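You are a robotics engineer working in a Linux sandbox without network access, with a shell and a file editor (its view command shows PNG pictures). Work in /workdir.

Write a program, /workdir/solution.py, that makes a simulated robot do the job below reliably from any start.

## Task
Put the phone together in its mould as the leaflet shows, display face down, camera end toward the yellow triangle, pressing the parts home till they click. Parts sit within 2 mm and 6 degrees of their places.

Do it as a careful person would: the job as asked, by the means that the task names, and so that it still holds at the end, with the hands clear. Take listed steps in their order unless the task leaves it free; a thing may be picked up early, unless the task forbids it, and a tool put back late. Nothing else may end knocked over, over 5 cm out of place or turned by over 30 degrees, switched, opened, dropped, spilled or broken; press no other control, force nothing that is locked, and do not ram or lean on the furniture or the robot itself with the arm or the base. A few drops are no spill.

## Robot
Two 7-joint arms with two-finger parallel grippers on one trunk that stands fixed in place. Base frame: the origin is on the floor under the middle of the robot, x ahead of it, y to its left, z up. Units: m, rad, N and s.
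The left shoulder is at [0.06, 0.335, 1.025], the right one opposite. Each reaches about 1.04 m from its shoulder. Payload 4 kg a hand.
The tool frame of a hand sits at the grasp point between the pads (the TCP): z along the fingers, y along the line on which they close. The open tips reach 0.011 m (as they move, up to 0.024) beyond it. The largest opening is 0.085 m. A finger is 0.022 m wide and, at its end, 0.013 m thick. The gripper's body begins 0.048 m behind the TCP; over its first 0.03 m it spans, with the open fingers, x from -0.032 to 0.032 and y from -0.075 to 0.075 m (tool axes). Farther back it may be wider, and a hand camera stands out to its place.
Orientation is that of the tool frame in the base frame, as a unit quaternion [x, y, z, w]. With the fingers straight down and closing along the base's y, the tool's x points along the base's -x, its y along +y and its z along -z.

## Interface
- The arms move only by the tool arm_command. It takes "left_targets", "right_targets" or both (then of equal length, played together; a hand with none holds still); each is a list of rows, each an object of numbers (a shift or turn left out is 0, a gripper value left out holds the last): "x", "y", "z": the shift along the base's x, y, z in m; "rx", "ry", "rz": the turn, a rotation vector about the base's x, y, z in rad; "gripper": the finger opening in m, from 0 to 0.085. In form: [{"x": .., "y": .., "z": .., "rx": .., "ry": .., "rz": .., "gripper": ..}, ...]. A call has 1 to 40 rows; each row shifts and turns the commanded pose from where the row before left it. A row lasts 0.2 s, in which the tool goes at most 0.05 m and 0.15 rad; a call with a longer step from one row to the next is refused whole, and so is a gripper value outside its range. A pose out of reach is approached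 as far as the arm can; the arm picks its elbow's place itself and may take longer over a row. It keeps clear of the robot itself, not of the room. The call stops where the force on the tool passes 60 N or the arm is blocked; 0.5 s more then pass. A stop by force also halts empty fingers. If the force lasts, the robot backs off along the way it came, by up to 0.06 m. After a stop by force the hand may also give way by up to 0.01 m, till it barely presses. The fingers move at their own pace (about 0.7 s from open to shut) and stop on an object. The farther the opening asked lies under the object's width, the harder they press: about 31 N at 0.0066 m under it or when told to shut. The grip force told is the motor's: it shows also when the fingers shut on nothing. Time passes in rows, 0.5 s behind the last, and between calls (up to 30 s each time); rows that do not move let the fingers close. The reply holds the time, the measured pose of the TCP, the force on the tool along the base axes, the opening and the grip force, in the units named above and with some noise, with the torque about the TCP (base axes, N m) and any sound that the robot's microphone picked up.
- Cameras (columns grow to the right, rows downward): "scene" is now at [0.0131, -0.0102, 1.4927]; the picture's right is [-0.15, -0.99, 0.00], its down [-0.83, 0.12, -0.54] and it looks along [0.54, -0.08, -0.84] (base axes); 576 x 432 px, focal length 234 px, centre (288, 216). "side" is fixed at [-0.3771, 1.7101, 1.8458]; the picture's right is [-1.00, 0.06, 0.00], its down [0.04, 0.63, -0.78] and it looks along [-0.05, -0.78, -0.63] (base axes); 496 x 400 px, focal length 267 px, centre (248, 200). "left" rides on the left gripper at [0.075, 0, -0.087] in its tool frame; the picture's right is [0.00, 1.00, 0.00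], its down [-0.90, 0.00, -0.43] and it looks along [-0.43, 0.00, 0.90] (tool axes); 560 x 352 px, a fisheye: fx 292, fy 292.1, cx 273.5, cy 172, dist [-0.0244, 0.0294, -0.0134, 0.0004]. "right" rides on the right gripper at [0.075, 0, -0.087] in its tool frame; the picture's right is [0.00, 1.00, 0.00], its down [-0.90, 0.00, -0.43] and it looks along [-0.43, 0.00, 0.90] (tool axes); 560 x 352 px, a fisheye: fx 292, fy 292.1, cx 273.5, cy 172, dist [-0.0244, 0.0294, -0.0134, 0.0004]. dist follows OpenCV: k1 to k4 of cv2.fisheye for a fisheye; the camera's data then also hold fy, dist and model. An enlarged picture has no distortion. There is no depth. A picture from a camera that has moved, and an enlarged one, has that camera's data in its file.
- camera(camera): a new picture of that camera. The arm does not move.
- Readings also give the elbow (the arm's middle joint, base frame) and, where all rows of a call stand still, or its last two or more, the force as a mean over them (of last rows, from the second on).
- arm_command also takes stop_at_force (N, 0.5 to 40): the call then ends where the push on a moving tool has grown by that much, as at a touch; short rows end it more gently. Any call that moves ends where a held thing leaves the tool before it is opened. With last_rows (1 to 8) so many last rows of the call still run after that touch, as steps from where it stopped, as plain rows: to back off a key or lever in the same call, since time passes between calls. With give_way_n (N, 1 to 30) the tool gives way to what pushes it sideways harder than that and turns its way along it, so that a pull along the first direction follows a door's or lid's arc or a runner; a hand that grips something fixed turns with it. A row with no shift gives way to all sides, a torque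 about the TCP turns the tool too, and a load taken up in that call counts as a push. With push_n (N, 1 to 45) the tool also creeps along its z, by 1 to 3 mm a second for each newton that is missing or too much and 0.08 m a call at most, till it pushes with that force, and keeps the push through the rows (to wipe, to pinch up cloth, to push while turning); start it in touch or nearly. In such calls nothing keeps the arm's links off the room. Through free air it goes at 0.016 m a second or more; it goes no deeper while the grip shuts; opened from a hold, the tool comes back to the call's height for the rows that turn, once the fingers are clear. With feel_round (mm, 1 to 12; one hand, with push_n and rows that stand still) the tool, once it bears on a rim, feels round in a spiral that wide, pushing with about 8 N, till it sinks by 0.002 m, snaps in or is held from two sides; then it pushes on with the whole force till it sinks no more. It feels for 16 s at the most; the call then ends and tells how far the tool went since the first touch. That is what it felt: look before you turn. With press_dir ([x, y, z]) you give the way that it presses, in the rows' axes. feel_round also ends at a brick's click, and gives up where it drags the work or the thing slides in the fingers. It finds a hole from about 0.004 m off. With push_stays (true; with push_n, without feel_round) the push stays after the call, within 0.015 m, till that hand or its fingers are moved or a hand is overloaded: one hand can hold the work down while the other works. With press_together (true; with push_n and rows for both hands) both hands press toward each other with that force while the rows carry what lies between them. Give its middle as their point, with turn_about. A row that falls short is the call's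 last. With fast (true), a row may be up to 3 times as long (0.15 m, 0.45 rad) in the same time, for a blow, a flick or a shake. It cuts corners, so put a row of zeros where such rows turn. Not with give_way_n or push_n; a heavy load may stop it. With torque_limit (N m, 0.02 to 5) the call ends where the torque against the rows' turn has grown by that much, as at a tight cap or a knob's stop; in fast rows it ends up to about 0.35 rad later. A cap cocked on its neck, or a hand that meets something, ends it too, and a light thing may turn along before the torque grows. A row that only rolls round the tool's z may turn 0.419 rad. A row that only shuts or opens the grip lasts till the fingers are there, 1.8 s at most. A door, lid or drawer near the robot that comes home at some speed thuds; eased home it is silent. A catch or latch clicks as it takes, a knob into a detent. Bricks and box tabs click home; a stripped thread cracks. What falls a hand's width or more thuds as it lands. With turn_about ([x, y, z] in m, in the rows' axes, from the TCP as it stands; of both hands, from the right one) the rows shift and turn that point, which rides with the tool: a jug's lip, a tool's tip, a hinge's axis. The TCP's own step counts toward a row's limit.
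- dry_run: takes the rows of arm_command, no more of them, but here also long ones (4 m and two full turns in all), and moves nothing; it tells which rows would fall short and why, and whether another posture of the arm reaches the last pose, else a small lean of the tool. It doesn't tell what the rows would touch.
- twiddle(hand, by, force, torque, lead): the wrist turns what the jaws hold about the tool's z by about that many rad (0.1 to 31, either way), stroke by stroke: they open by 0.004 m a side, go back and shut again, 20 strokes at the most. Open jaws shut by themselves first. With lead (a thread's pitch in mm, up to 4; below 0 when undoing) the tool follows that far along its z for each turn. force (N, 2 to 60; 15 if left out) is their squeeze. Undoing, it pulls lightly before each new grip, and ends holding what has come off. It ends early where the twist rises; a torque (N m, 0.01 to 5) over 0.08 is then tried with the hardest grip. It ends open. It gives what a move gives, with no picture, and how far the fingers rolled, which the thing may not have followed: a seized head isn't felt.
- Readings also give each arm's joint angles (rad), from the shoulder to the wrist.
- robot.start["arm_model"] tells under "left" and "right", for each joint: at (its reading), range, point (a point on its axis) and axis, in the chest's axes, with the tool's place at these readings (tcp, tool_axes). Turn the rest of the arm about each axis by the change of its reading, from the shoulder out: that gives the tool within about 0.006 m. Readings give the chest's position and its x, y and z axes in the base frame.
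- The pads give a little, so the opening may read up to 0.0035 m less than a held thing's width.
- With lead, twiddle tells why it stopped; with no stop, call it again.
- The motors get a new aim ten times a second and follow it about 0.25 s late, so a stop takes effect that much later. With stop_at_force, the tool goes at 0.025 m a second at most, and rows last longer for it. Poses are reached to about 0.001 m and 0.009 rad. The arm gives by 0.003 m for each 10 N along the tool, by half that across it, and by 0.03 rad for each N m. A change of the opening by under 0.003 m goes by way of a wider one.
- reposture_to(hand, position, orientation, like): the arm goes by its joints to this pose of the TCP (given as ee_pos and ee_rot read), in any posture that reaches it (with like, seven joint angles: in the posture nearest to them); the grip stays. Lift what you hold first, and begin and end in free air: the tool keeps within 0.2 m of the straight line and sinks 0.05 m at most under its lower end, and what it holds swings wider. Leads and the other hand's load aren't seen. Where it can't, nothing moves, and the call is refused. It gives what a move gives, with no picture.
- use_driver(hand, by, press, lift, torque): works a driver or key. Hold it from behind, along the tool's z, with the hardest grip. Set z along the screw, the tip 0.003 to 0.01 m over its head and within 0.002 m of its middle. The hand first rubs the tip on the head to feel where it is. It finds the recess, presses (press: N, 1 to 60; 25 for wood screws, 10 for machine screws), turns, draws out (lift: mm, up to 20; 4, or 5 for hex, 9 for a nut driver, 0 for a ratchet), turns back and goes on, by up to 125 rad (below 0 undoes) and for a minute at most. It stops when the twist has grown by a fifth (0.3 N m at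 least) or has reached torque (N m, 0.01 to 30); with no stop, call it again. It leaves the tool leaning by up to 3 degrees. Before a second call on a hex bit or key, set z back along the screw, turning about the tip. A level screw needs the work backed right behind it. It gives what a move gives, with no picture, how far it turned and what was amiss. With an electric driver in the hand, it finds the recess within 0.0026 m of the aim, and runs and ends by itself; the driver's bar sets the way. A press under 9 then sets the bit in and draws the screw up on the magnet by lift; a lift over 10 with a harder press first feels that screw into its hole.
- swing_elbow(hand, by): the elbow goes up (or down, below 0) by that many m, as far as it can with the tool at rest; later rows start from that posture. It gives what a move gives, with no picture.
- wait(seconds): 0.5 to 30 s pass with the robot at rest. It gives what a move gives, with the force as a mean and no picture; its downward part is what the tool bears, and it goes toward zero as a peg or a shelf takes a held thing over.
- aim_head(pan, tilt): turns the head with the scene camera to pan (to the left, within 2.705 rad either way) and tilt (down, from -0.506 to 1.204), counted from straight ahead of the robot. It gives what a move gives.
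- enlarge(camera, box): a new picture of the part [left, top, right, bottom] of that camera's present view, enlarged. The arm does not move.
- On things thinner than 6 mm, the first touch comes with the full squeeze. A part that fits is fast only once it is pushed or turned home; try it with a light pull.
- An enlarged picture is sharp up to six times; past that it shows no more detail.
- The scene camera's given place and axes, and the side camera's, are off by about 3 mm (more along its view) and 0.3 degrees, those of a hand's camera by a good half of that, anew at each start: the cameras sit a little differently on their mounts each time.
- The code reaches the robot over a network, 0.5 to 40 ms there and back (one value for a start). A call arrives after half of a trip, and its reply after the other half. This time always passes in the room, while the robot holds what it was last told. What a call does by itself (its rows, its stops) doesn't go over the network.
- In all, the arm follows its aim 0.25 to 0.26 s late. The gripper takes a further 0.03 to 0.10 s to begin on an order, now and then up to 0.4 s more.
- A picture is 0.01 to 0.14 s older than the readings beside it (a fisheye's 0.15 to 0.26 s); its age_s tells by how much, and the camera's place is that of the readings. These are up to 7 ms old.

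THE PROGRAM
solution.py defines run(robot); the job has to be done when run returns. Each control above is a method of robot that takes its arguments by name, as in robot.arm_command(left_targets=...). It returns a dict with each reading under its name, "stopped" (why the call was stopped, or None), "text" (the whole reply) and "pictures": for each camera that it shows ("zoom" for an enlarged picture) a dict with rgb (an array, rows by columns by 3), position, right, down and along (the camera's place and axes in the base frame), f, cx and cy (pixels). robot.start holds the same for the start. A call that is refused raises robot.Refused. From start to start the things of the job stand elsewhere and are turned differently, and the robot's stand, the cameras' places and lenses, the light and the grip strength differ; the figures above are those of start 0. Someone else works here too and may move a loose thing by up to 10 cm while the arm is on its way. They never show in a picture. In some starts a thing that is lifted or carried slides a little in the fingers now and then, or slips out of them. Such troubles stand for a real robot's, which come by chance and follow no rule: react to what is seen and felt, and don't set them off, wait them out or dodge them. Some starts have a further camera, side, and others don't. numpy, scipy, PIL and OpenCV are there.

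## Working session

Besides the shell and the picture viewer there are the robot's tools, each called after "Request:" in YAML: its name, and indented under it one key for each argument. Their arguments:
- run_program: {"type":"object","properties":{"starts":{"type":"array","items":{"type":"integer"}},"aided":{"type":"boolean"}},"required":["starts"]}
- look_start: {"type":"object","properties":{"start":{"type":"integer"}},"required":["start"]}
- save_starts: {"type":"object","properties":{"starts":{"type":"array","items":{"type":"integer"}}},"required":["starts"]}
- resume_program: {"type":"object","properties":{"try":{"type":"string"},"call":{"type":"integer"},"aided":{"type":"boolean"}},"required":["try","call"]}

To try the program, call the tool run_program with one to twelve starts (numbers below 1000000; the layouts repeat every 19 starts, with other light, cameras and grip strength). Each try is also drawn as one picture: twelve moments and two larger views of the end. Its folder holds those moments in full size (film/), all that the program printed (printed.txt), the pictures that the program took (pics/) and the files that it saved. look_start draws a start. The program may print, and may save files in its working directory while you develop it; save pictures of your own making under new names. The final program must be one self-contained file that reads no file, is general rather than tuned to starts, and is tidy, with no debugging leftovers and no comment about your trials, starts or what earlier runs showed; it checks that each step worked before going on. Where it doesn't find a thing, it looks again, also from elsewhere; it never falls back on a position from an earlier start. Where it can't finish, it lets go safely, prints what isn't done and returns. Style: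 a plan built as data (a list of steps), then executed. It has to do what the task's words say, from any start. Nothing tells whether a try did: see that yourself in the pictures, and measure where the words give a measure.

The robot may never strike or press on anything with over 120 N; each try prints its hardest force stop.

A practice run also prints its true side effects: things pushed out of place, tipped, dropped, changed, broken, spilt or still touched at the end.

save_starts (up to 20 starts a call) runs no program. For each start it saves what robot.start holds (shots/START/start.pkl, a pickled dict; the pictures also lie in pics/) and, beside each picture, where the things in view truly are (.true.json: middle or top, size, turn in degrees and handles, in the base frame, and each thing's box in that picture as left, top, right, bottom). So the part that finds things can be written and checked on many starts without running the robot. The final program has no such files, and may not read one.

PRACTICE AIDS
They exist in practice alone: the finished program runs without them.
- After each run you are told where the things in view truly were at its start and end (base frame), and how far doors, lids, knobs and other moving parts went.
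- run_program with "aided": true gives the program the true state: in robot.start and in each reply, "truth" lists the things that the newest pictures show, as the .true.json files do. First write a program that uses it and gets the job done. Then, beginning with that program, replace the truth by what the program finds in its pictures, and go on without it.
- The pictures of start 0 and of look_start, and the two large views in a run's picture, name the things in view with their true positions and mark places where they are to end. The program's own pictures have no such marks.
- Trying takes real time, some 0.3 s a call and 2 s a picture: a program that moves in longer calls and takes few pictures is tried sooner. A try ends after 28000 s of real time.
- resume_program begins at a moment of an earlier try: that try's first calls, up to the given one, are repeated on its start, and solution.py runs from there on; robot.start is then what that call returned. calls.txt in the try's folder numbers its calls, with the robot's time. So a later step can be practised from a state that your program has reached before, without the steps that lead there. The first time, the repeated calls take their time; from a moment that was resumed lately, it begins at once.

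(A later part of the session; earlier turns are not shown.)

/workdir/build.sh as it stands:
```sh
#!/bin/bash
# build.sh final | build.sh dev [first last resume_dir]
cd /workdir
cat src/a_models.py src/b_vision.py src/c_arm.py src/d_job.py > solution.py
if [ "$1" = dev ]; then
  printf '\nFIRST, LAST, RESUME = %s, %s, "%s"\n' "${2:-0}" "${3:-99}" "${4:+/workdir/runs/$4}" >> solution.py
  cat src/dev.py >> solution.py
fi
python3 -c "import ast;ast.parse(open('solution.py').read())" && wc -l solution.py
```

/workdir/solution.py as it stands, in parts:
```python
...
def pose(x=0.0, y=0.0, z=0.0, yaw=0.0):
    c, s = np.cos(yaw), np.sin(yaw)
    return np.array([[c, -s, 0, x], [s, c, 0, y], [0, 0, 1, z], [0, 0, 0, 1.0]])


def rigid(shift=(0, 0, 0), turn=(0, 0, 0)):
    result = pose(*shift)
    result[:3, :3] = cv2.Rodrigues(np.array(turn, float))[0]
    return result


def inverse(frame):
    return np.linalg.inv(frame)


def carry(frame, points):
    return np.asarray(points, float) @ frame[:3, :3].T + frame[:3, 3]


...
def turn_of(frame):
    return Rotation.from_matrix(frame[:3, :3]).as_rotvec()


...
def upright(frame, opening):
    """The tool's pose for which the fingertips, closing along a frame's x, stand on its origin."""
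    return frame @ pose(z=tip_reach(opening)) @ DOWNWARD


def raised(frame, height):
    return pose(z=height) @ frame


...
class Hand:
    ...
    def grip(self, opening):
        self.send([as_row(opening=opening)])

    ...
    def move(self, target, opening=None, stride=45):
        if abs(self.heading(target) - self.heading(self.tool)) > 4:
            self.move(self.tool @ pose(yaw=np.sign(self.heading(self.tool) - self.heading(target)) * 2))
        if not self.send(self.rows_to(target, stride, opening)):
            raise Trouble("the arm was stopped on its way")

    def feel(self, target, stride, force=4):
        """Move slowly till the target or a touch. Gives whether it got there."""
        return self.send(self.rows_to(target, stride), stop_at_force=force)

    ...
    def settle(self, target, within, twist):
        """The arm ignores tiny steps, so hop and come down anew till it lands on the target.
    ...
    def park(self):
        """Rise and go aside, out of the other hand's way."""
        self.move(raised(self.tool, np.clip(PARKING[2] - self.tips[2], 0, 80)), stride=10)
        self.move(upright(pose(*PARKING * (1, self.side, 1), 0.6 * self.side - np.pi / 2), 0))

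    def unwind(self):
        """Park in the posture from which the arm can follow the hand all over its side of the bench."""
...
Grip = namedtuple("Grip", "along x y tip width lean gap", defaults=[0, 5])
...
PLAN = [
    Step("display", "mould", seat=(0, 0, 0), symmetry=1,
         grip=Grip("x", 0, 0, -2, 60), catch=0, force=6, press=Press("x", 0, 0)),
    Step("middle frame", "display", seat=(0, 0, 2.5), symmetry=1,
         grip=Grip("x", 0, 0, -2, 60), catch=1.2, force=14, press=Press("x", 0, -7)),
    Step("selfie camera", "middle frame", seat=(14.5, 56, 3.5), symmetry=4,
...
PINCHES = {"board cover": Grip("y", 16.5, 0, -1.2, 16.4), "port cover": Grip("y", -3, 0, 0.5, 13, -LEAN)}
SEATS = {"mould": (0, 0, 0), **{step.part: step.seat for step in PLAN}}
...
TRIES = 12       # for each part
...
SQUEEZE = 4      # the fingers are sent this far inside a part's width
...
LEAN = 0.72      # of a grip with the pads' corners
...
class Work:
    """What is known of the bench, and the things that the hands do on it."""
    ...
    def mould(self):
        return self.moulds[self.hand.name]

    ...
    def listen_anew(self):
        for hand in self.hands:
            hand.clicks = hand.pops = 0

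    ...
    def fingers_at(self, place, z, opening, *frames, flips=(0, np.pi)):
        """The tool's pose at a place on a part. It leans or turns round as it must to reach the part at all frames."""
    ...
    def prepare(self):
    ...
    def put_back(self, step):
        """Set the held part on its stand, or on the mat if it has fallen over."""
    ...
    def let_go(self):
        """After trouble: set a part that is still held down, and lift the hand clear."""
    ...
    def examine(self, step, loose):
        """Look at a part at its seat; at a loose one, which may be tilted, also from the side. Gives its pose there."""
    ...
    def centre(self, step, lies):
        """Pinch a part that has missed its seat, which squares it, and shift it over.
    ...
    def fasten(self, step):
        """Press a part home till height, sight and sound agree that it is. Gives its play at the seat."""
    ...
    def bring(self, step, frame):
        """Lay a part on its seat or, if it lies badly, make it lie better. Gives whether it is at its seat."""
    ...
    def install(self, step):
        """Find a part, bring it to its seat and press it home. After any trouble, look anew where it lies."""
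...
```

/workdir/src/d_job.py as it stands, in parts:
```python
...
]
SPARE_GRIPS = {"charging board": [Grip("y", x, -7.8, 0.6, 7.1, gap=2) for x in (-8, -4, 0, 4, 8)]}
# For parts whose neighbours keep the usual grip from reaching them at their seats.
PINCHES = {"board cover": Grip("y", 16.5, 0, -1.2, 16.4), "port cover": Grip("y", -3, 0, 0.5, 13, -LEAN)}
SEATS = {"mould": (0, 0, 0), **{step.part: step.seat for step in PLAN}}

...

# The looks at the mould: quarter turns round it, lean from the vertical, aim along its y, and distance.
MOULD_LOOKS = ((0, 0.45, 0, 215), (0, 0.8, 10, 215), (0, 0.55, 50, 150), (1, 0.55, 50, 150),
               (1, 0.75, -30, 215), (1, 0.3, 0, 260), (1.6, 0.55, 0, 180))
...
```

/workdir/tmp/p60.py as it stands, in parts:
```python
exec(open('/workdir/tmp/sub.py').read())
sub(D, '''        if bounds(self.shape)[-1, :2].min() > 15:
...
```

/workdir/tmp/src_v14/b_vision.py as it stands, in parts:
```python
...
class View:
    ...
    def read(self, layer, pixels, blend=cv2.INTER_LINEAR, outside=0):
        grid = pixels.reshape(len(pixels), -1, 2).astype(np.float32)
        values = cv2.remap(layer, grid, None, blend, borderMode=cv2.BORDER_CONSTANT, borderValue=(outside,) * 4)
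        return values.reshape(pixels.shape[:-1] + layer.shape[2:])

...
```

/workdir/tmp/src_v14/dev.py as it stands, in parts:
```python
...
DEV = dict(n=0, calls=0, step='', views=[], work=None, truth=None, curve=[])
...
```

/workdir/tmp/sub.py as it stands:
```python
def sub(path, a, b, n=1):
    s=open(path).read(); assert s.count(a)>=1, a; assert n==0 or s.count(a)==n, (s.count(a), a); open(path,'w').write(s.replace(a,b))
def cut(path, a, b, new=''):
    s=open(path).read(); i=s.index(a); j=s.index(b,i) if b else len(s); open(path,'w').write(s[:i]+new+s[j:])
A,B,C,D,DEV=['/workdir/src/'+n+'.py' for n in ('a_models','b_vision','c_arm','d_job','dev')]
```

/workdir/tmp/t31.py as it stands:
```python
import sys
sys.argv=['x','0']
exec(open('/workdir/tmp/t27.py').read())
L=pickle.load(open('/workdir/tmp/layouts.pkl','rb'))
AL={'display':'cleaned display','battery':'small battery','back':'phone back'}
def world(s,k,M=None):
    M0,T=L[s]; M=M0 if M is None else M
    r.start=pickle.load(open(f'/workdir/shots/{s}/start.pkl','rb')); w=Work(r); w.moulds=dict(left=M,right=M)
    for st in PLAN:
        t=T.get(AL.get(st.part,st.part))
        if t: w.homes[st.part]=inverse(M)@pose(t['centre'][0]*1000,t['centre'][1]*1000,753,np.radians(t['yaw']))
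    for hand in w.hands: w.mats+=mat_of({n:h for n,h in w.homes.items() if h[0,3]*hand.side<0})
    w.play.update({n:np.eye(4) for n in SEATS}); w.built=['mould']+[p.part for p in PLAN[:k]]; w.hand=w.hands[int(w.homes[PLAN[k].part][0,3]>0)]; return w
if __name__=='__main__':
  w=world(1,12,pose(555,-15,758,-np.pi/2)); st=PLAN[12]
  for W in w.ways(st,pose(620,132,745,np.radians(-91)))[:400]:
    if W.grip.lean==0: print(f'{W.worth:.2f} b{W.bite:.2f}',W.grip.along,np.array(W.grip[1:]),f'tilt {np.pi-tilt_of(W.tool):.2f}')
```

```bash
cd /workdir && cat > tmp/p61.py <<'EOF'
exec(open('/workdir/tmp/sub.py').read())
s = open(D).read(); i = s.index('SPARE_GRIPS = {'); j = s.index('SEATS = {"mould"'); block = s[i:j]; s = s[:i] + s[j:]
block = "# Further grips to take a part with, and those that square it at a seat where neighbours bar the usual one.\n" + ''.join(l + '\n' for l in block.splitlines() if not l.startswith('#'))
s = s.replace('# The looks at the mould:', block + '\n# The looks at the mould:'); open(D, 'w').write(s)
EOF
python3 tmp/p61.py && ./build.sh final && python3 tmp/t43.py
```

```text
1700 solution.py
8 [-3.    0.    0.5  13.   -0.72  5.  ] rise 1.1 bite 3.2 corners [-3.   -0.    1.59] [-19.54  -0.    16.1 ] axis [-0.66 -0.   -0.75]
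8 [ 3.    0.    0.5  13.    0.72  5.  ] rise 1.1 bite 3.2 corners [19.54  0.   16.1 ] [3.   0.   1.59] axis [ 0.66  0.   -0.75]
8 [-3.    0.    0.5  13.    0.72  5.  ] rise 1.1 bite 3.2 corners [13.54 -0.   16.1 ] [-3.   -0.    1.59] axis [ 0.66  0.   -0.75]
8 [ 3.    0.    0.5  13.   -0.72  5.  ] rise 1.1 bite 3.2 corners [ 3.   -0.    1.59] [-13.54  -0.    16.1 ] axis [-0.66 -0.   -0.75]
8 [ 0.    0.    0.5  13.    0.35  5.  ] rise 1.0 bite 2.7 corners [20.67  0.    9.04] [ 0.   -0.    1.49] axis [ 0.34  0.   -0.94]
8 [ 0.    0.    0.5  13.   -0.35  5.  ] rise 1.0 bite 2.7 corners [ 0.   -0.    1.49] [-20.67  -0.     9.04] axis [-0.34 -0.   -0.94]
8 [-9.6   0.    0.5  13.    0.11  5.  ] rise 3.6 bite 0.0 corners [12.27  0.    6.54] [-9.6  -0.    4.12] axis [ 0.11  0.   -0.99]
8 [-9.6   0.    0.5  13.   -0.11  5.  ] rise 3.8 bite 0.0 corners [-9.6   0.    4.32] [-31.47  -0.     6.74] axis [-0.11 -0.   -0.99]
8 [-7.   0.   0.5 13.   0.2  5. ] rise 0.9 bite 2.7 corners [14.56  0.    5.82] [-7.   -0.    1.45] axis [ 0.2   0.   -0.98]
8 [-7.   0.   0.5 13.  -0.2  5. ] rise 3.6 bite 0.0 corners [-7.    0.    4.15] [-28.56  -0.     8.52] axis [-0.2  -0.   -0.98]
15 [-3.    0.    0.5  13.   -0.72  5.  ] rise 1.1 bite 3.2 corners [-3.   -0.    1.59] [-19.54  -0.    16.1 ] axis [-0.66 -0.   -0.75]
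15 [ 3.    0.    0.5  13.    0.72  5.  ] rise 1.1 bite 3.2 corners [19.54  0.   16.1 ] [3.   0.   1.59] axis [ 0.66  0.   -0.75]
15 [-3.    0.    0.5  13.    0.72  5.  ] rise 1.1 bite 3.2 corners [13.54 -0.   16.1 ] [-3.   -0.    1.59] axis [ 0.66  0.   -0.75]
15 [ 3.    0.    0.5  13.   -0.72  5.  ] rise 1.1 bite 3.2 corners [ 3.   -0.    1.59] [-13.54  -0.    16.1 ] axis [-0.66 -0.   -0.75]
15 [ 0.    0.    0.5  13.    0.35  5.  ] rise 1.0 bite 2.7 corners [20.67 -0.    9.04] [-0.   -0.    1.49] axis [ 0.34  0.   -0.94]
15 [ 0.    0.    0.5  13.   -0.35  5.  ] rise 1.0 bite 2.7 corners [0.   0.   1.49] [-20.67  -0.     9.04] axis [-0.34 -0.   -0.94]
15 [-9.6   0.    0.5  13.    0.11  5.  ] rise 3.6 bite 0.0 corners [12.27  0.    6.54] [-9.6  -0.    4.12] axis [ 0.11  0.   -0.99]
15 [-9.6   0.    0.5  13.   -0.11  5.  ] rise 3.8 bite 0.0 corners [-9.6  -0.    4.32] [-31.47  -0.     6.74] axis [-0.11 -0.   -0.99]
15 [-7.   0.   0.5 13.   0.2  5. ] rise 0.9 bite 2.7 corners [14.56  0.    5.82] [-7.   -0.    1.45] axis [ 0.2   0.   -0.98]
15 [-7.   0.   0.5 13.  -0.2  5. ] rise 3.6 bite 0.0 corners [-7.    0.    4.15] [-28.56  -0.     8.52] axis [-0.2  -0.   -0.98]
1 [-3.    0.    0.5  13.   -0.72  5.  ] rise 1.1 bite 3.2 corners [-3.   -0.    1.59] [-19.54  -0.    16.1 ] axis [-0.66 -0.   -0.75]
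1 [ 3.    0.    0.5  13.    0.72  5.  ] rise 1.1 bite 3.2 corners [19.54  0.   16.1 ] [3.   0.   1.59] axis [ 0.66  0.   -0.75]
1 [-3.    0.    0.5  13.    0.72  5.  ] rise 1.1 bite 3.2 corners [13.54  0.   16.1 ] [-3.    0.    1.59] axis [ 0.66  0.   -0.75]
1 [ 3.    0.    0.5  13.   -0.72  5.  ] rise 1.1 bite 3.2 corners [3.   0.   1.59] [-13.54   0.    16.1 ] axis [-0.66 -0.   -0.75]
1 [ 0.    0.    0.5  13.    0.35  5.  ] rise 1.0 bite 2.7 corners [20.67  0.    9.04] [-0.   -0.    1.49] axis [ 0.34  0.   -0.94]
1 [ 0.    0.    0.5  13.   -0.35  5.  ] rise 1.0 bite 2.7 corners [-0.    0.    1.49] [-20.67   0.     9.04] axis [-0.34 -0.   -0.94]
1 [-9.6   0.    0.5  13.    0.11  5.  ] rise 3.6 bite 0.0 corners [12.27  0.    6.54] [-9.6  -0.    4.12] axis [ 0.11  0.   -0.99]
1 [-9.6   0.    0.5  13.   -0.11  5.  ] rise 3.8 bite 0.0 corners [-9.6   0.    4.32] [-31.47  -0.     6.74] axis [-0.11 -0.   -0.99]
1 [-7.   0.   0.5 13.   0.2  5. ] rise 0.9 bite 2.7 corners [14.56  0.    5.82] [-7.   -0.    1.45] axis [ 0.2   0.   -0.98]
1 [-7.   0.   0.5 13.  -0.2  5. ] rise 3.6 bite 0.0 corners [-7.    0.    4.15] [-28.56  -0.     8.52] axis [-0.2  -0.   -0.98]
12 selfie camera 3.1 0.0 [151.64  50.57] usual 4.2 b5.6 1.4s
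12 selfie camera 1.6 0.0 [151.64  50.57] usual 4.2 b8.2 1.3s
12 earpiece 3.1 0.0 [151.64  50.57] usual 4.2 b5.1 1.3s
12 earpiece 1.6 0.0 [167.64  58.57] usual 4.2 b8.6 1.3s
12 earpiece 1.6 1.6 [151.64  50.57] usual 4.2 b11.4 1.3s
12 main board 3.1 0.0 [-168.77   14.32] usual 3.8 b2.6 1.1s
12 wide camera 3.1 0.0 [151.64  50.57] usual 4.2 b5.0 1.3s
12 wide camera 1.6 0.0 [151.64  50.57] usual 4.2 b7.9 1.3s
12 main camera 3.1 0.0 [151.64  50.57] usual 4.2 b5.5 1.3s
12 main camera 1.6 0.0 [151.64  50.57] usual 4.2 b10.1 1.3s
12 board cover 3.1 0.0 [-160.77   14.32] usual 4.2 b3.3 1.3s
12 vibration motor 3.1 0.0 [151.64  50.57] usual 4.2 b5.2 1.3s
12 vibration motor 1.6 0.0 [151.64  50.57] usual 4.2 b8.0 1.3s
12 charging board 3.1 0.0 [151.64  50.57] usual 4.2 b4.3 1.3s
12 loudspeaker 3.1 0.0 [151.64  50.57] usual 4.2 b5.9 1.3s
12 loudspeaker 1.6 0.0 [167.64  58.57] usual 4.2 b14.0 1.3s
12 loudspeaker 1.6 1.6 [167.64  58.57] usual 4.2 b12.7 1.3s
12 loudspeaker 1.6 3.1 [167.64  58.57] usual 4.2 b14.0 1.3s
12 loudspeaker 1.6 4.7 [167.64  58.57] usual 4.2 b12.7 1.3s
12 port cover 3.1 0.0 [151.64  50.57] usual 4.2 b5.3 1.3s
12 port cover 1.6 0.0 [167.64  58.57] usual 4.2 b10.7 1.3s
12 port cover 1.6 1.6 [151.64  50.57] usual 4.2 b12.0 1.4s
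12 link cable 3.1 1.6 [-184.77   14.32] usual 4.2 b4.0 1.4s
12 link cable 1.6 1.6 [-184.77   14.32] usual 4.2 b9.2 1.4s
12 link cable 1.6 4.7 [-184.77   14.32] usual 4.2 b9.2 1.4s
12 lens cover 3.1 0.0 [135.64  50.57] usual 4.2 b3.3 1.3s
0 selfie camera 3.1 0.0 [177.15  35.02] usual 4.2 b5.6 1.2s
0 selfie camera 1.6 0.0 [177.15  35.02] usual 4.2 b8.2 1.2s
0 earpiece 3.1 0.0 [177.15  35.02] usual 4.2 b5.1 1.2s
0 earpiece 1.6 0.0 [177.15  35.02] usual 4.2 b8.6 1.2s
0 earpiece 1.6 1.6 [177.15  35.02] usual 4.2 b11.4 1.2s
0 main board 3.1 0.0 [-111.71    9.47] usual 3.8 b2.6 1.1s
0 wide camera 3.1 0.0 [177.15  35.02] usual 4.2 b5.0 1.2s
0 wide camera 1.6 0.0 [177.15  35.02] usual 4.2 b7.9 1.2s
0 main camera 3.1 0.0 [177.15  35.02] usual 4.2 b5.5 1.2s
0 main camera 1.6 0.0 [185.15  43.02] usual 4.2 b10.1 1.2s
0 board cover 3.1 0.0 [-135.71    9.47] usual 4.2 b3.3 1.2s
0 vibration motor 3.1 0.0 [177.15  35.02] usual 4.2 b5.2 1.2s
0 vibration motor 1.6 0.0 [185.15  43.02] usual 4.2 b8.0 1.2s
0 charging board 3.1 0.0 [177.15  35.02] usual 4.2 b4.3 1.2s
0 loudspeaker 3.1 0.0 [177.15  35.02] usual 4.2 b5.9 1.2s
0 loudspeaker 1.6 0.0 [185.15  43.02] usual 4.2 b14.0 1.2s
0 loudspeaker 1.6 1.6 [185.15  43.02] usual 4.2 b12.7 1.2s
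0 loudspeaker 1.6 3.1 [185.15  43.02] usual 4.2 b14.0 1.2s
0 loudspeaker 1.6 4.7 [185.15  43.02] usual 4.2 b12.7 1.2s
0 port cover 3.1 0.0 [185.15  43.02] usual 4.2 b5.3 1.2s
0 port cover 1.6 0.0 [185.15  43.02] usual 4.2 b10.7 1.2s
0 port cover 1.6 1.6 [185.15  43.02] usual 4.2 b12.0 1.2s
0 link cable 3.1 1.6 [-119.71    9.47] usual 4.2 b4.0 1.3s
0 link cable 1.6 1.6 [-119.71    9.47] usual 4.2 b9.2 1.3s
0 link cable 1.6 4.7 [-119.71    9.47] usual 4.2 b9.2 1.3s
0 lens cover 3.1 0.0 [169.15  35.02] usual 4.2 b3.3 1.2s
```

```bash
cd /workdir && cat > tmp/e18.py <<'EOF'

class Done(Exception): pass
def _overlay(*a, **k): return np.zeros((8, 8, 3), np.uint8)
def _run(robot):
    w = Work(robot); w.prepare(); S = {s.part: s for s in PLAN}; w.play.update({n: np.eye(4) for n in SEATS})
    truth = lambda name: [(carry(inverse(w.mould), np.multiply(e['centre'], 1000)).round(), e['yaw'], e['tilt']) for e in DEV['truth'] or [] if name in e['name']]
    k = int(abs(w.mould[0, 3] - 505) > 20 or abs(w.mould[1, 3] + 15) > 20)
    seat_of, lay, guesses, find = Work.seat_of, Work.lay, Work.guesses, Work.find
    def off(f, d):
        Work.seat_of = lambda s, st: seat_of(s, st) @ d
        try: return f()
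        finally: Work.seat_of = seat_of
    show = lambda l: f'{l[:3,3]} {np.degrees(turn_of(l))} clicks {w.hand.clicks}'
    def trial(name, variants):
        step = S[name]; w.last_seen, w.lying, w.failed = None, step, []; DEV['step'] = name; print('== trial', name)
        frame = w.find(step); off(lambda: w.bring(step, frame), pose(0, 0.6, 0, 0.13))
        for n, g in enumerate(variants):
            PINCHES[name] = g
            try:
                if n:
                    d = pose(0, 0.5 * (-1) ** (n // 2), 0, 0.13 * (-1) ** n); off(lambda: w.centre(step, inverse(d) @ lies), d)
                lies = w.examine(step, True); a = show(lies); w.centre(step, lies); lies = w.examine(step, True)
                print('R', name, np.array(g[1:]), a, '->', show(lies))
            except Trouble as e: print('R', name, g, e); w.let_go()
            if w.latched: break
        PINCHES[name] = variants[0]
        try: print('R fasten', show(w.fasten(step)), truth(name)); w.built.append(name)
        except Trouble as e: print('R', name, e)
    if k == 0:
        for n in ('display', 'middle frame', 'vibration motor', 'charging board', 'loudspeaker'): w.install(S[n])
        A, B = Grip("y", -3, 0, .5, 13, -LEAN), Grip("y", -7, 0, .5, 13, .2)
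        trial('port cover', [A, A, B, B, A, B])
    else:
        for n in ('display', 'middle frame', 'main board'): w.install(S[n])
        trial('board cover', [PINCHES['board cover']] * 2)
        name = 'link cable'; step = S[name]
        for x, y, z, yaw in ((-150, 20, 0, 0.0), (-160, 25, 0, 0.6)):
            w.last_seen = None; DEV['step'] = name; Work.guesses, Work.find, Work.lay = guesses, find, lay; print('== sabotage', name); w.listen_anew()
            try:
                frame = w.find(step); h = w.hand; width = 75.1
                t = w.fingers_at(Grip('y', 0, 0, 0, width, 0.72), -0.5, width, frame, flips=(0,))
                h.move(raised(t, 25), width + 6); h.feel(raised(t, 1), 4); h.settle(t, 0.5, 0.02); h.grip(width - SQUEEZE)
                h.move(raised(h.tool, 4), stride=2); h.move(raised(h.tool, 45), stride=8)
                t = upright(w.mould @ pose(x, y, z, np.pi + yaw) @ rigid(turn=(-1.22, 0, 0)), width)
                mid = upright(w.mould @ pose(x, y, 55, np.pi + yaw), width)
                h.move(mid); h.move(raised(t, 25)); h.feel(t, 4, 3); h.grip(width + 6); h.move(raised(h.tool, 35), stride=8); h.move(mid); h.unwind()
            except Trouble as e: print('T', name, e); w.held = None; w.let_go(); continue
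            first = [w.mould @ pose(x, y, 20)]; c0 = DEV['calls']; story = []
            def g(self, step):
                if first: self.last_seen = first.pop()
                return guesses(self, step)
            def f(self, step):
                try:
                    r = find(self, step); story.append(f'{np.degrees(self.lying.roll):.0f}'); return r
                finally: story.append(f'({truth(name)[0][2] if truth(name) else "?"})'); print('  SEEN', truth(name))
            def l(self, step): self.put_back(step); raise Done()
            Work.guesses, Work.find, Work.lay = g, f, l
            try: w.install(step)
            except Done: print('R', name, 'OK', DEV['calls'] - c0, ' '.join(story))
            except Trouble as e: print('R', name, 'FAILED', e, DEV['calls'] - c0, ' '.join(story))
    w.hand.park()
TAIL = 30; TRIES = 6
EOF
./build.sh dev && cat tmp/e18.py >> solution.py
```

```text
1846 solution.py
```

Request:
run_program:
  starts: [0,2]
  aided: true

```text
start 0: the program ran to its end; ended at 772 s after 680 calls; force stops 0; side effects: none; picture: runs/058_start0/film.png
truly, at the start (base frame, m): cleaned display middle [0.438, 0.174, 0.754], turned -89.0 degrees; earpiece middle [0.421, -0.223, 0.755], turned -89.0 degrees; selfie camera middle [0.469, -0.222, 0.755], turned -89.0 degrees; vibration motor middle [0.517, -0.221, 0.755], turned -89.0 degrees; middle frame middle [0.439, 0.084, 0.755], turned -89.0 degrees; main board middle [0.548, 0.175, 0.754], turned -89.0 degrees; board cover middle [0.549, 0.085, 0.754], turned -89.0 degrees; small battery middle [0.622, 0.176, 0.755], turned -89.0 degrees; link cable middle [0.623, 0.086, 0.755], turned -89.0 degrees; phone back middle [0.463, -0.132, 0.756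], turned -89.0 degrees; charging board middle [0.583, -0.116, 0.755], turned -89.0 degrees; main camera middle [0.584, -0.174, 0.755], turned -89.0 degrees; wide camera middle [0.585, -0.232, 0.755], turned -89.0 degrees; loudspeaker middle [0.647, -0.115, 0.755], turned -89.0 degrees; port cover middle [0.648, -0.173, 0.755], turned -89.0 degrees; lens cover middle [0.649, -0.231, 0.754], turned -89.0 degrees
truly, at the end (base frame, m): cleaned display middle [0.505, -0.015, 0.759], turned -90.0 degrees; earpiece middle [0.421, -0.223, 0.755], turned -89.0 degrees; selfie camera middle [0.469, -0.222, 0.755], turned -89.0 degrees; vibration motor middle [0.462, -0.037, 0.764], turned -106.0 degrees; middle frame middle [0.505, -0.015, 0.762], turned -90.0 degrees; main board middle [0.548, 0.175, 0.754], turned -89.0 degrees; board cover middle [0.549, 0.085, 0.754], turned -89.0 degrees; small battery middle [0.622, 0.176, 0.755], turned -89.0 degrees; link cable middle [0.623, 0.086, 0.755], turned -89.0 degrees; phone back middle [0.463, -0.132, 0.756], turned -89.0 degrees; charging board middle [0.455, -0.022, 0.764], turned -90.0 degrees; main camera middle [0.584, -0.174, 0.755], turned -89.0 degrees; wide camera middle [0.585, -0.232, 0.755], turned -89.0 degrees; loudspeaker middle [0.455, -0.003, 0.764], turned -90.0 degrees; port cover middle [0.451, -0.022, 0.765], turned -94.0 degrees; lens cover middle [0.649, -0.231, 0.754], turned -89.0 degrees
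R port cover [-3.    0.    0.5  13.   -0.72  5.  ] [-0.32  0.01  1.29] [-1.29 -1.36  5.3 ] clicks 0 -> [-0.13  0.31  1.05] [-1.47 -4.71  3.05] clicks 
R port cover [-3.    0.    0.5  13.   -0.72  5.  ] [-0.04 -0.18  1.87] [-0.58 -0.1  -9.12] clicks 0 -> [ 0.25 -0.23  1.33] [-0.99 -0.61 -8.76] clicks 
R port cover [-7.   0.   0.5 13.   0.2  5. ] [ 0.38 -0.18  0.91] [-1.02 -5.16  2.27] clicks 0 -> [-0.77  0.03  1.97] [-2.11 -0.46  1.23] clicks 0
R port cover [-7.   0.   0.5 13.   0.2  5. ] [-0.08 -0.05  1.91] [-0.4   0.63 -8.08] clicks 0 -> [0.03 0.29 1.58] [ 0.21 -0.34 -3.37] clicks 0
R port cover [-3.    0.    0.5  13.   -0.72  5.  ] [-0.24  0.14  1.44] [-1.49 -0.05 -1.61] clicks 0 -> [-0.41  0.49  1.87] [-0.67  0.47 -1.25] clicks 
R port cover [-7.   0.   0.5 13.   0.2  5. ] [0.07 0.53 1.1 ] [-0.21 -4.42 -5.98] clicks 0 -> [-0.19 -0.25  1.3 ] [-0.24 -1.37 -3.37] clicks 0
R fasten [0.13 0.15 0.  ] [ 0.    0.   -2.98] clicks 1 [(array([  7., -54.,   7.]), -94.0, 0)]
== trial port cover

start 2: the program ran to its end; ended at 439 s after 395 calls; force stops 0; side effects: none; picture: runs/058_start2/film.png
truly, at the start (base frame, m): cleaned display middle [0.508, 0.195, 0.754], turned -87.0 degrees; earpiece middle [0.473, -0.221, 0.755], turned -93.0 degrees; selfie camera middle [0.521, -0.223, 0.755], turned -93.0 degrees; middle frame middle [0.512, 0.105, 0.755], turned -87.0 degrees; main board middle [0.618, 0.2, 0.754], turned -87.0 degrees; board cover middle [0.622, 0.11, 0.754], turned -87.0 degrees; small battery middle [0.692, 0.203, 0.755], turned -87.0 degrees; link cable middle [0.696, 0.113, 0.755], turned -87.0 degrees; phone back middle [0.521, -0.133, 0.756], turned -93.0 degrees; charging board middle [0.641, -0.125, 0.755],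 turned -93.0 degrees; main camera middle [0.639, -0.183, 0.755], turned -93.0 degrees; port cover middle [0.702, -0.186, 0.755], turned -93.0 degrees; lens cover middle [0.7, -0.244, 0.754], turned -93.0 degrees; spacer sleeve middle [0.465, 0.29, 0.762], turned -90.0 degrees; large parts board middle [0.588, 0.153, 0.748], turned -87.0 degrees; spacer sleeve middle [0.541, 0.29, 0.762], turned -90.0 degrees
truly, at the end (base frame, m): cleaned display middle [0.555, -0.015, 0.759], turned -90.0 degrees; earpiece middle [0.473, -0.221, 0.755], turned -93.0 degrees; selfie camera middle [0.521, -0.223, 0.755], turned -93.0 degrees; vibration motor middle [0.569, -0.225, 0.755], turned -93.0 degrees; middle frame middle [0.555, -0.015, 0.762], turned -90.0 degrees; main board middle [0.592, -0.015, 0.763], turned -90.0 degrees; board cover middle [0.596, -0.03, 0.766], turned -96.0 degrees; small battery middle [0.692, 0.203, 0.755], turned -87.0 degrees; link cable middle [0.696, 0.113, 0.755], turned -87.0 degrees; phone back middle [0.521, -0.133, 0.756], turned -93.0 degrees; charging board middle [0.641, -0.125, 0.755], turned -93.0 degrees; main camera middle [0.639, -0.183, 0.755], turned -93.0 degrees; wide camera middle [0.636, -0.241, 0.755], turned -93.0 degrees; loudspeaker middle [0.705, -0.128, 0.755], turned -93.0 degrees; port cover middle [0.702, -0.186, 0.755], turned -93.0 degrees; lens cover middle [0.7, -0.244, 0.754], turned -93.0 degrees
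truly, parts that move: press lid turns from 0 (shut) to 105 (open) degrees: -0 at the start, -0 to -0 on the way, -0 at the end
R board cover [16.5  0.  -1.2 16.4  0.   5. ] [-0.12  0.47  1.31] [ 0.3  -0.87  7.14] clicks 0 -> [-0.21 -0.02  1.82] [-0.57 -1.36  3.1 ] clicks 0
R board cover [16.5  0.  -1.2 16.4  0.   5. ] [0.32 0.36 2.02] [-0.85 -1.25 -6.42] clicks 0 -> [0.31 0.4  2.05] [-0.38 -1.23 -5.83] clicks 0
R fasten [-0.34  0.2   0.  ] [ 0.    0.   -5.79] clicks 1 [(array([15., 41.,  8.]), -96.0, 0)]
T link cable the arm does not reach there
T link cable the arm does not reach there
== sabotage link cable
```

```bash
cd /workdir; awk '/== trial/{f=1} f' runs/058_start0/log.txt | grep -v "ov[0-9]\|score\|route\|tri z" | sed 's/  */ /g' | cut -c1-170 | head -100; awk '/== trial/{f=1} f' runs/058_start2/log.txt | grep -v "ov[0-9]\|score\|route\|tri z" | sed 's/  */ /g' | cut -c1-170 | head -50
```

```text
== trial port cover
 [415] find(6): FOUND roll 0.0 spin 0.0 [158.59 142.98 -5. ] [-0. 0. 1.26]
 [415] ways(0): WAYS 4.2 b3.6 y [ 1.5 0. 0.5 13. 0. 5. ] tilt 0.00 | 3.0 b6.3 x [ 0. 0. -2. 16.4 0. 5. ] tilt 0.00 | 3.0 b6.1 y [ 0. 0. -2. 13. 0. 5.] tilt 0.00
 [421] settle(4): 0.0 miss [ 0.21 0.03 -0.04] [-0. 6. -2.] tips [160.13 142.81 1.84] w=21.6 gf=0.1 F=[ 0.6 -0.4 1. ]
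 [423] settle(1): 0.0 miss [-0.12 -0.07 -0.34] [-0. 3. 3.] tips [160.03 143.14 -3.96] w=21.6 gf=0.0 F=[ 0.3 0.2 -0.1]
 [424] grip(1): tips [160.03 143.14 -4.16] w=13.2 gf=15.4 F=[ 0.3 -0.9 -0.8]
 [433] drop_of(0): 3.32
 [439] settle(5): 0.0 miss [-0. -0.13 0.09] [-0. -1. -0.] tips [ 8.25 -54.16 8.84] w=13.2 gf=15.6 F=[-0.4 -0.1 -1. ]
 [441] drop_of(0): 3.32
 [442] settle(1): 0.0 miss [-0.08 0.11 0.18] [-3. 1. 3.] tips [ 8.18 -54. 8.74] w=13.2 gf=15.3 F=[-0.9 -0.5 1.5]
 [445] grip(1): tips [ 8.18 -54. 8.75] w=14.5 gf=0.0 F=[-0.4 0.2 0.9]
 [452] examine(6): LIES [-0.32 0.01 1.29] deg [-1.29 -1.36 5.3 ]
 [460] settle(6): 0.0 miss [0.18 0.07 0.2 ] [ 3. -2. -2.] tips [ -3.82 -54.23 15.31] w=18.5 gf=0.1 F=[0.2 0.1 0.9]
 [461] grip(1): tips [ -3.9 -54.36 15.17] w=13.1 gf=8.5 F=[0. 0.1 0.2]
 [466] settle(5): 0.0 miss [-0.25 -0.23 0.13] [-1. 0. 4.] tips [ -3.86 -53.8 15.32] w=13.1 gf=8.2 F=[ 0.1 -1.3 0.5]
 [467] grip(1): tips [ -3.78 -53.83 15.34] w=14.4 gf=0.0 F=[-0.3 0.2 0.5]
 [468] centre(16): CENTRED
 [474] examine(6): LIES [-0.13 0.31 1.05] deg [-1.47 -4.71 3.05]
R port cover [-3. 0. 0.5 13. -0.72 5. ] [-0.32 0.01 1.29] [-1.29 -1.36 5.3 ] clicks 0 -> [-0.13 0.31 1.05] [-1.47 -4.71 3.05] clicks 0
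 [477] settle(1): 0.0 miss [-0.23 0.2 0.1 ] [-3. 0. -3.] tips [ -3.44 -51.76 15.46] w=20.4 gf=0.0 F=[-0.2 0.1 0.4]
 [478] grip(1): tips [ -3.53 -51.88 15.34] w=13.2 gf=6.2 F=[ 0.1 -0.3 1. ]
 [479] drag(1): tips [ -4.63 -52.18 15.54] w=13.2 gf=5.9 F=[-0.1 -1.6 0.3]
 [480] grip(1): tips [ -5.72 -51.71 15.45] w=14.8 gf=0.1 F=[-0.4 -0.3 0.2]
 [481] centre(7): CENTRED
 [487] examine(6): LIES [-0.04 -0.18 1.87] deg [-0.58 -0.1 -9.12]
 [491] settle(2): 0.0 miss [ 0.14 -0.15 0.33] [5. 1. 1.] tips [ -3.86 -53.93 15.21] w=19.6 gf=0.0 F=[-0.9 0.2 -0.4]
 [492] grip(1): tips [ -3.64 -54.12 14.92] w=13.6 gf=6.2 F=[0.6 0.1 0.2]
 [493] grip(1): tips [ -3.64 -54.12 15.03] w=14.8 gf=0.0 F=[1. 0.4 0. ]
 [494] centre(7): CENTRED
 [500] examine(6): LIES [ 0.25 -0.23 1.33] deg [-0.99 -0.61 -8.76]
R port cover [-3. 0. 0.5 13. -0.72 5. ] [-0.04 -0.18 1.87] [-0.58 -0.1 -9.12] clicks 0 -> [ 0.25 -0.23 1.33] [-0.99 -0.61 -8.76] clicks 0
 [505] settle(3): 0.0 miss [0.04 0.16 0.2 ] [3. 4. 1.] tips [ 11.57 -53.93 10.3 ] w=22.9 gf=0.0 F=[-0.4 -0.4 0. ]
 [506] grip(1): tips [ 11.43 -53.82 10.24] w=13.0 gf=5.4 F=[-0.2 -0.1 -0.2]
 [507] grip(1): tips [ 11.62 -53.92 10.15] w=14.6 gf=0.1 F=[-0.7 0. 0.3]
 [508] centre(8): CENTRED
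 [514] examine(6): LIES [ 0.38 -0.18 0.91] deg [-1.02 -5.16 2.27]
 [525] settle(9): 0.0 miss [0.19 0.08 0.23] [-2. 0. 2.] tips [ 12.14 -54.51 10.09] w=17.7 gf=0.0 F=[0. 0. 0.5]
 [526] grip(1): tips [ 12.26 -54.61 9.92] w=13.2 gf=7.1 F=[-0.9 0. 0. ]
 [527] drag(1): tips [ 11.36 -54.61 9.92] w=13.2 gf=6.6 F=[-0.1 -0.1 1.4]
 [528] grip(1): tips [ 11.35 -54.61 10.03] w=14.9 gf=0.1 F=[ 0.4 0.4 -0.2]
 [529] centre(15): CENTRED
 [535] examine(6): LIES [-0.77 0.03 1.97] deg [-2.11 -0.46 1.23]
R port cover [-7. 0. 0.5 13. 0.2 5. ] [ 0.38 -0.18 0.91] [-1.02 -5.16 2.27] clicks 0 -> [-0.77 0.03 1.97] [-2.11 -0.46 1.23] clicks 0
 [541] settle(4): 0.0 miss [0.06 0.05 0.31] [-0. -8. -2.] tips [ 10.91 -55.23 10.09] w=20.7 gf=0.0 F=[-0.5 -0.7 0.1]
 [542] grip(1): tips [ 10.83 -55. 10.12] w=13.3 gf=6.0 F=[-0.8 1.3 -0.3]
 [546] settle(4): 0.0 miss [ 0.22 -0.26 0.42] [ 0. -2. 1.] tips [ 11.45 -55.51 9.83] w=13.3 gf=6.0 F=[ 0.2 0.5 -0.3]
 [547] grip(1): tips [ 11.65 -55.51 9.74] w=14.9 gf=0.0 F=[ 0.2 -0.2 0. ]
 [548] centre(13): CENTRED
 [554] examine(6): LIES [-0.08 -0.05 1.91] deg [-0.4 0.63 -8.08]
 [568] settle(12): 0.0 miss [-0.35 -0.21 0.11] [ 1. -2. 1.] tips [ 11.41 -54.17 10.23] w=18.8 gf=0.0 F=[-0.2 0.5 0.4]
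 [569] grip(1): tips [ 11.39 -54.11 10.22] w=13.1 gf=5.5 F=[-0.2 -0.4 0.6]
 [570] grip(1): tips [ 11.39 -54.11 10.24] w=14.9 gf=0.0 F=[ 0.1 0.5 -0.3]
 [571] centre(17): CENTRED
 [577] examine(6): LIES [0.03 0.29 1.58] deg [ 0.21 -0.34 -3.37]
R port cover [-7. 0. 0.5 13. 0.2 5. ] [-0.08 -0.05 1.91] [-0.4 0.63 -8.08] clicks 0 -> [0.03 0.29 1.58] [ 0.21 -0.34 -3.37] clicks 0
 [589] settle(10): 0.0 miss [-0.25 0.03 -0.23] [1. 4. 3.] tips [ -2.89 -55.02 15.81] w=20.8 gf=0.1 F=[ 0.1 0.3 -1.1]
 [590] grip(1): tips [ -3. -55.03 15.78] w=13.6 gf=5.4 F=[-0.3 -0.6 0.3]
 [591] grip(1): tips [ -2.94 -54.93 15.75] w=15.0 gf=0.1 F=[ 0.6 -0.6 -0.1]
 [592] centre(15): CENTRED
 [598] examine(6): LIES [-0.24 0.14 1.44] deg [-1.49 -0.05 -1.61]
 [607] settle(7): 0.0 miss [-0.06 -0.1 0.01] [-3. 4. 6.] tips [ -3.65 -53.82 15.47] w=16.8 gf=0.2 F=[-0.2 0.8 -0.3]
 [608] grip(1): tips [ -3.59 -53.82 15.44] w=12.5 gf=5.9 F=[-1. -0.7 0.6]
 [609] grip(1): tips [ -3.57 -53.82 15.45] w=15.0 gf=0.1 F=[-0.1 0.1 -0.7]
 [610] centre(12): CENTRED
 [616] examine(6): LIES [-0.41 0.49 1.87] deg [-0.67 0.47 -1.25]
R port cover [-3. 0. 0.5 13. -0.72 5. ] [-0.24 0.14 1.44] [-1.49 -0.05 -1.61] clicks 0 -> [-0.41 0.49 1.87] [-0.67 0.47 -1.25] clicks 0
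 [631] settle(13): 0.0 miss [-0.16 -0.11 -0.08] [-2. -7. 0.] tips [ 11.2 -54.09 10.42] w=18.8 gf=0.0 F=[-0.7 0.4 -0.1]
 [632] grip(1): tips [ 11.06 -54.08 10.41] w=13.2 gf=6.1 F=[-0.8 0.8 0.1]
 [639] settle(7): 0.0 miss [0.22 0.13 0.02] [ 0. 0. -0.] tips [ 11.86 -54.52 10.23] w=13.2 gf=5.3 F=[-0.1 0.9 1.3]
 [640] grip(1): tips [ 12.33 -54.62 9.95] w=14.7 gf=0.1 F=[-0.5 0.1 0.6]
 [641] centre(25): CENTRED
 [647] examine(6): LIES [0.07 0.53 1.1 ] deg [-0.21 -4.42 -5.98]
 [654] settle(5): 0.0 miss [-0.27 0.12 0.02] [-0. 4. -2.] tips [ 11.87 -53.9 10.35] w=19.7 gf=0.0 F=[-0.2 0.4 0.2]
 [655] grip(1): tips [ 11.79 -53.8 10.22] w=13.1 gf=6.3 F=[-0.4 -0.6 -0.6]
 [657] drag(2): tips [ 11.19 -54.5 10.22] w=13.1 gf=6.1 F=[ 1. 0.8 -0.6]
 [658] grip(1): tips [ 11.09 -54.6 10.24] w=14.8 gf=0.0 F=[-0.3 -0.6 0.3]
 [659] centre(12): CENTRED
 [665] examine(6): LIES [-0.19 -0.25 1.3 ] deg [-0.24 -1.37 -3.37]
R port cover [-7. 0. 0.5 13. 0.2 5. ] [0.07 0.53 1.1 ] [-0.21 -4.42 -5.98] clicks 0 -> [-0.19 -0.25 1.3 ] [-0.24 -1.37 -3.37] clicks 0
 [667] grip(1): tips [ 8.7 -53.55 22.06] w=0.0 gf=25.1 F=[ 0. 0.3 -0.7]
 [670] settle(2): 0.0 miss [-0.6 0.22 -0.06] [-6. -2. 1.] tips [ 7.61 -53.94 12.16] w=0.0 gf=25.0 F=[-0.4 -0.3 0.1]
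 [673] arm_command ['heard: snap']
 [674] bear(4): clicks 1 10.6/1 10.0/2 9.0/3 8.9/5 tips [ 7.65 -54.09 8.86] w=0.0 gf=21.1 F=[-2.3 -2.1 4.6]
 [675] press(10): PROUD -0.15
 [678] examine(3): LIES [0.13 0.15 0. ] deg [-0.03 -0.11 -2.98]
R fasten [0.13 0.15 0. ] [ 0. 0. -2.98] clicks 1 [(array([ 7., -54., 7.]), -94.0, 0)]
== trial board cover
 [244] find(7): FOUND roll 0.0 spin 0.0 [-125.23 66.83 -5. ] [ 0. -0. 2.6]
 [244] ways(0): WAYS 4.2 b3.8 y [ 0.5 0. -1.2 16.4 0. 5. ] tilt 0.00 | 3.0 b4.4 x [ 0. 0. -2. 23. 0. 5.] tilt 0.00 | 3.0 b4.6 y [ 0. 0. -2. 16.4 0. 5. ] tilt 0.00
 [251] settle(4): 0.0 miss [ 0.25 -0.03 -0.05] [1. 1. 0.] tips [-124.76 66.6 -5.88] w=23.9 gf=0.1 F=[-0.8 0.6 0. ]
 [252] grip(1): tips [-124.76 66.6 -5.95] w=16.5 gf=18.0 F=[ 0.4 0.5 -0.4]
 [260] drop_of(0): 1.80
 [267] settle(6): 0.0 miss [-0.05 0.01 -0. ] [-7. -8. 0.] tips [15.44 41.06 6.65] w=16.5 gf=17.9 F=[-0.4 0.6 0.9]
 [269] drop_of(0): 1.80
 [270] settle(1): 0.0 miss [0.08 0.12 0.2 ] [3. 3. 7.] tips [16.17 41.12 6.45] w=16.5 gf=17.4 F=[-1.5 -0.1 -0.3]
 [273] grip(1): tips [16.17 41.12 6.49] w=18.1 gf=0.1 F=[ 0.3 -0.6 0.3]
 [280] examine(6): LIES [-0.12 0.47 1.31] deg [ 0.3 -0.87 7.14]
 [285] settle(3): 0.0 miss [-0.25 0.19 0.15] [ 3. -3. 6.] tips [31.67 40.98 6.36] w=22.7 gf=0.1 F=[ 0.9 -0.6 -0.1]
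 [286] grip(1): tips [31.81 41.01 5.96] w=16.9 gf=8.1 F=[0. 0. 0.7]
 [287] grip(1): tips [31.77 40.88 5.98] w=18.0 gf=0.0 F=[0.2 0.2 0.2]
 [288] centre(8): CENTRED
 [294] examine(6): LIES [-0.21 -0.02 1.82] deg [-0.57 -1.36 3.1 ]
R board cover [16.5 0. -1.2 16.4 0. 5. ] [-0.12 0.47 1.31] [ 0.3 -0.87 7.14] clicks 0 -> [-0.21 -0.02 1.82] [-0.57 -1.36 3.1 ] clicks 0
 [308] settle(12): 0.0 miss [-0.1 0.27 0.18] [ 1. -2. 7.] tips [31.54 38.81 6.52] w=23.9 gf=0.0 F=[-0.3 0.8 0.5]
 [309] grip(1): tips [31.54 38.81 6.35] w=16.3 gf=7.8 F=[-0.1 0.1 -0.1]
 [310] grip(1): tips [31.44 38.81 6.3 ] w=18.4 gf=0.1 F=[0.2 0. 0.4]
 [311] centre(17): CENTRED
 [317] examine(6): LIES [0.32 0.36 2.02] deg [-0.85 -1.25 -6.42]
 [327] settle(8): 0.0 miss [ 0.02 -0.13 -0.22] [ 1. -4. -5.] tips [31.64 40.34 7.04] w=22.2 gf=0.1 F=[-0.1 0. 0.4]
 [328] grip(1): tips [31.54 40.24 6.76] w=16.8 gf=7.4 F=[0. 0.4 0.4]
 [328] settle(0): 0.0 miss [ 0.12 0.09 -0.12] [ 1. -4. -5.] tips [31.54 40.24 6.76] w=16.8 gf=7.4 F=[0. 0.4 0.4]
 [329] grip(1): tips [31.54 40.24 6.8 ] w=18.6 gf=0.0 F=[-0.7 -0.3 0.7]
 [330] centre(13): CENTRED
 [336] examine(6): LIES [0.31 0.4 2.05] deg [-0.38 -1.23 -5.83]
R board cover [16.5 0. -1.2 16.4 0. 5. ] [0.32 0.36 2.02] [-0.85 -1.25 -6.42] clicks 0 -> [0.31 0.4 2.05] [-0.38 -1.23 -5.83] clicks 0
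 [338] grip(1): tips [14.97 40.18 20.23] w=0.0 gf=27.3 F=[-0.8 -0.3 1.1]
 [340] settle(1): 0.0 miss [ 0.52 0.28 -0.33] [-1. -7. 4.] tips [15.47 39.98 11.93] w=0.0 gf=27.4 F=[0.2 0.6 0. ]
 [344] arm_command ['heard: snap']
 [345] bear(5): clicks 1 10.3/1 9.8/0 9.7/1 8.5/3 8.4/5 tips [15.97 40.31 8.43] w=0.0 gf=27.4 F=[0. 1.2 5. ]
 [346] press(10): PROUD -0.07
 [349] examine(3): LIES [-0.25 0.23 0. ] deg [-0.06 -0.13 -5.73]
 [353] settle(2): 0.0 miss [-0.08 -0.17 -0.05] [1. 4. 1.] tips [30.74 40.15 6.53] w=22.1 gf=0.0 F=[ 0.2 0.3 -0.3]
 [354] grip(1): tips [30.84 40.25 6.56] w=16.9 gf=8.2 F=[-0.2 -0.7 1. ]
 [355] grip(1): tips [30.84 40.15 6.49] w=18.2 gf=0.1 F=[ 0.1 -0.8 0. ]
 [356] centre(7): CENTRED
 [359] grip(1): tips [15.07 39.71 20.03] w=0.0 gf=27.9 F=[ 0.7 -0.1 0. ]
 [362] settle(2): 0.0 miss [0.58 0.04 0.07] [0. 3. 1.] tips [15.21 39.52 11.53] w=0.0 gf=27.7 F=[ 0.6 -0.5 -0.8]
 [369] bear(7): clicks 1 9.5/1 8.9/0 8.7/2 8.6/3 8.5/6 8.4/7 8.4/8 tips [15.61 39.98 8.43] w=0.0 gf=26.7 F=[-0.3 0.3 8.5]
 [370] press(14): PROUD -0.00
 [373] examine(3): LIES [-0.34 0.2 0. ] deg [-0.02 -0.27 -5.79]
R fasten [-0.34 0.2 0. ] [ 0. 0. -5.79] clicks 1 [(array([15., 41., 8.]), -96.0, 0)]
== sabotage link cable
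 [379] find(6): FOUND roll 0.0 spin 0.0 [-128.52 141.37 -5. ] [-0. -0. 2.6]
T link cable the arm does not reach there
== sabotage link cable
 [389] find(6): FOUND roll 0.0 spin 0.0 [-128.57 140.96 -5. ] [-0. -0. 2.43]
```

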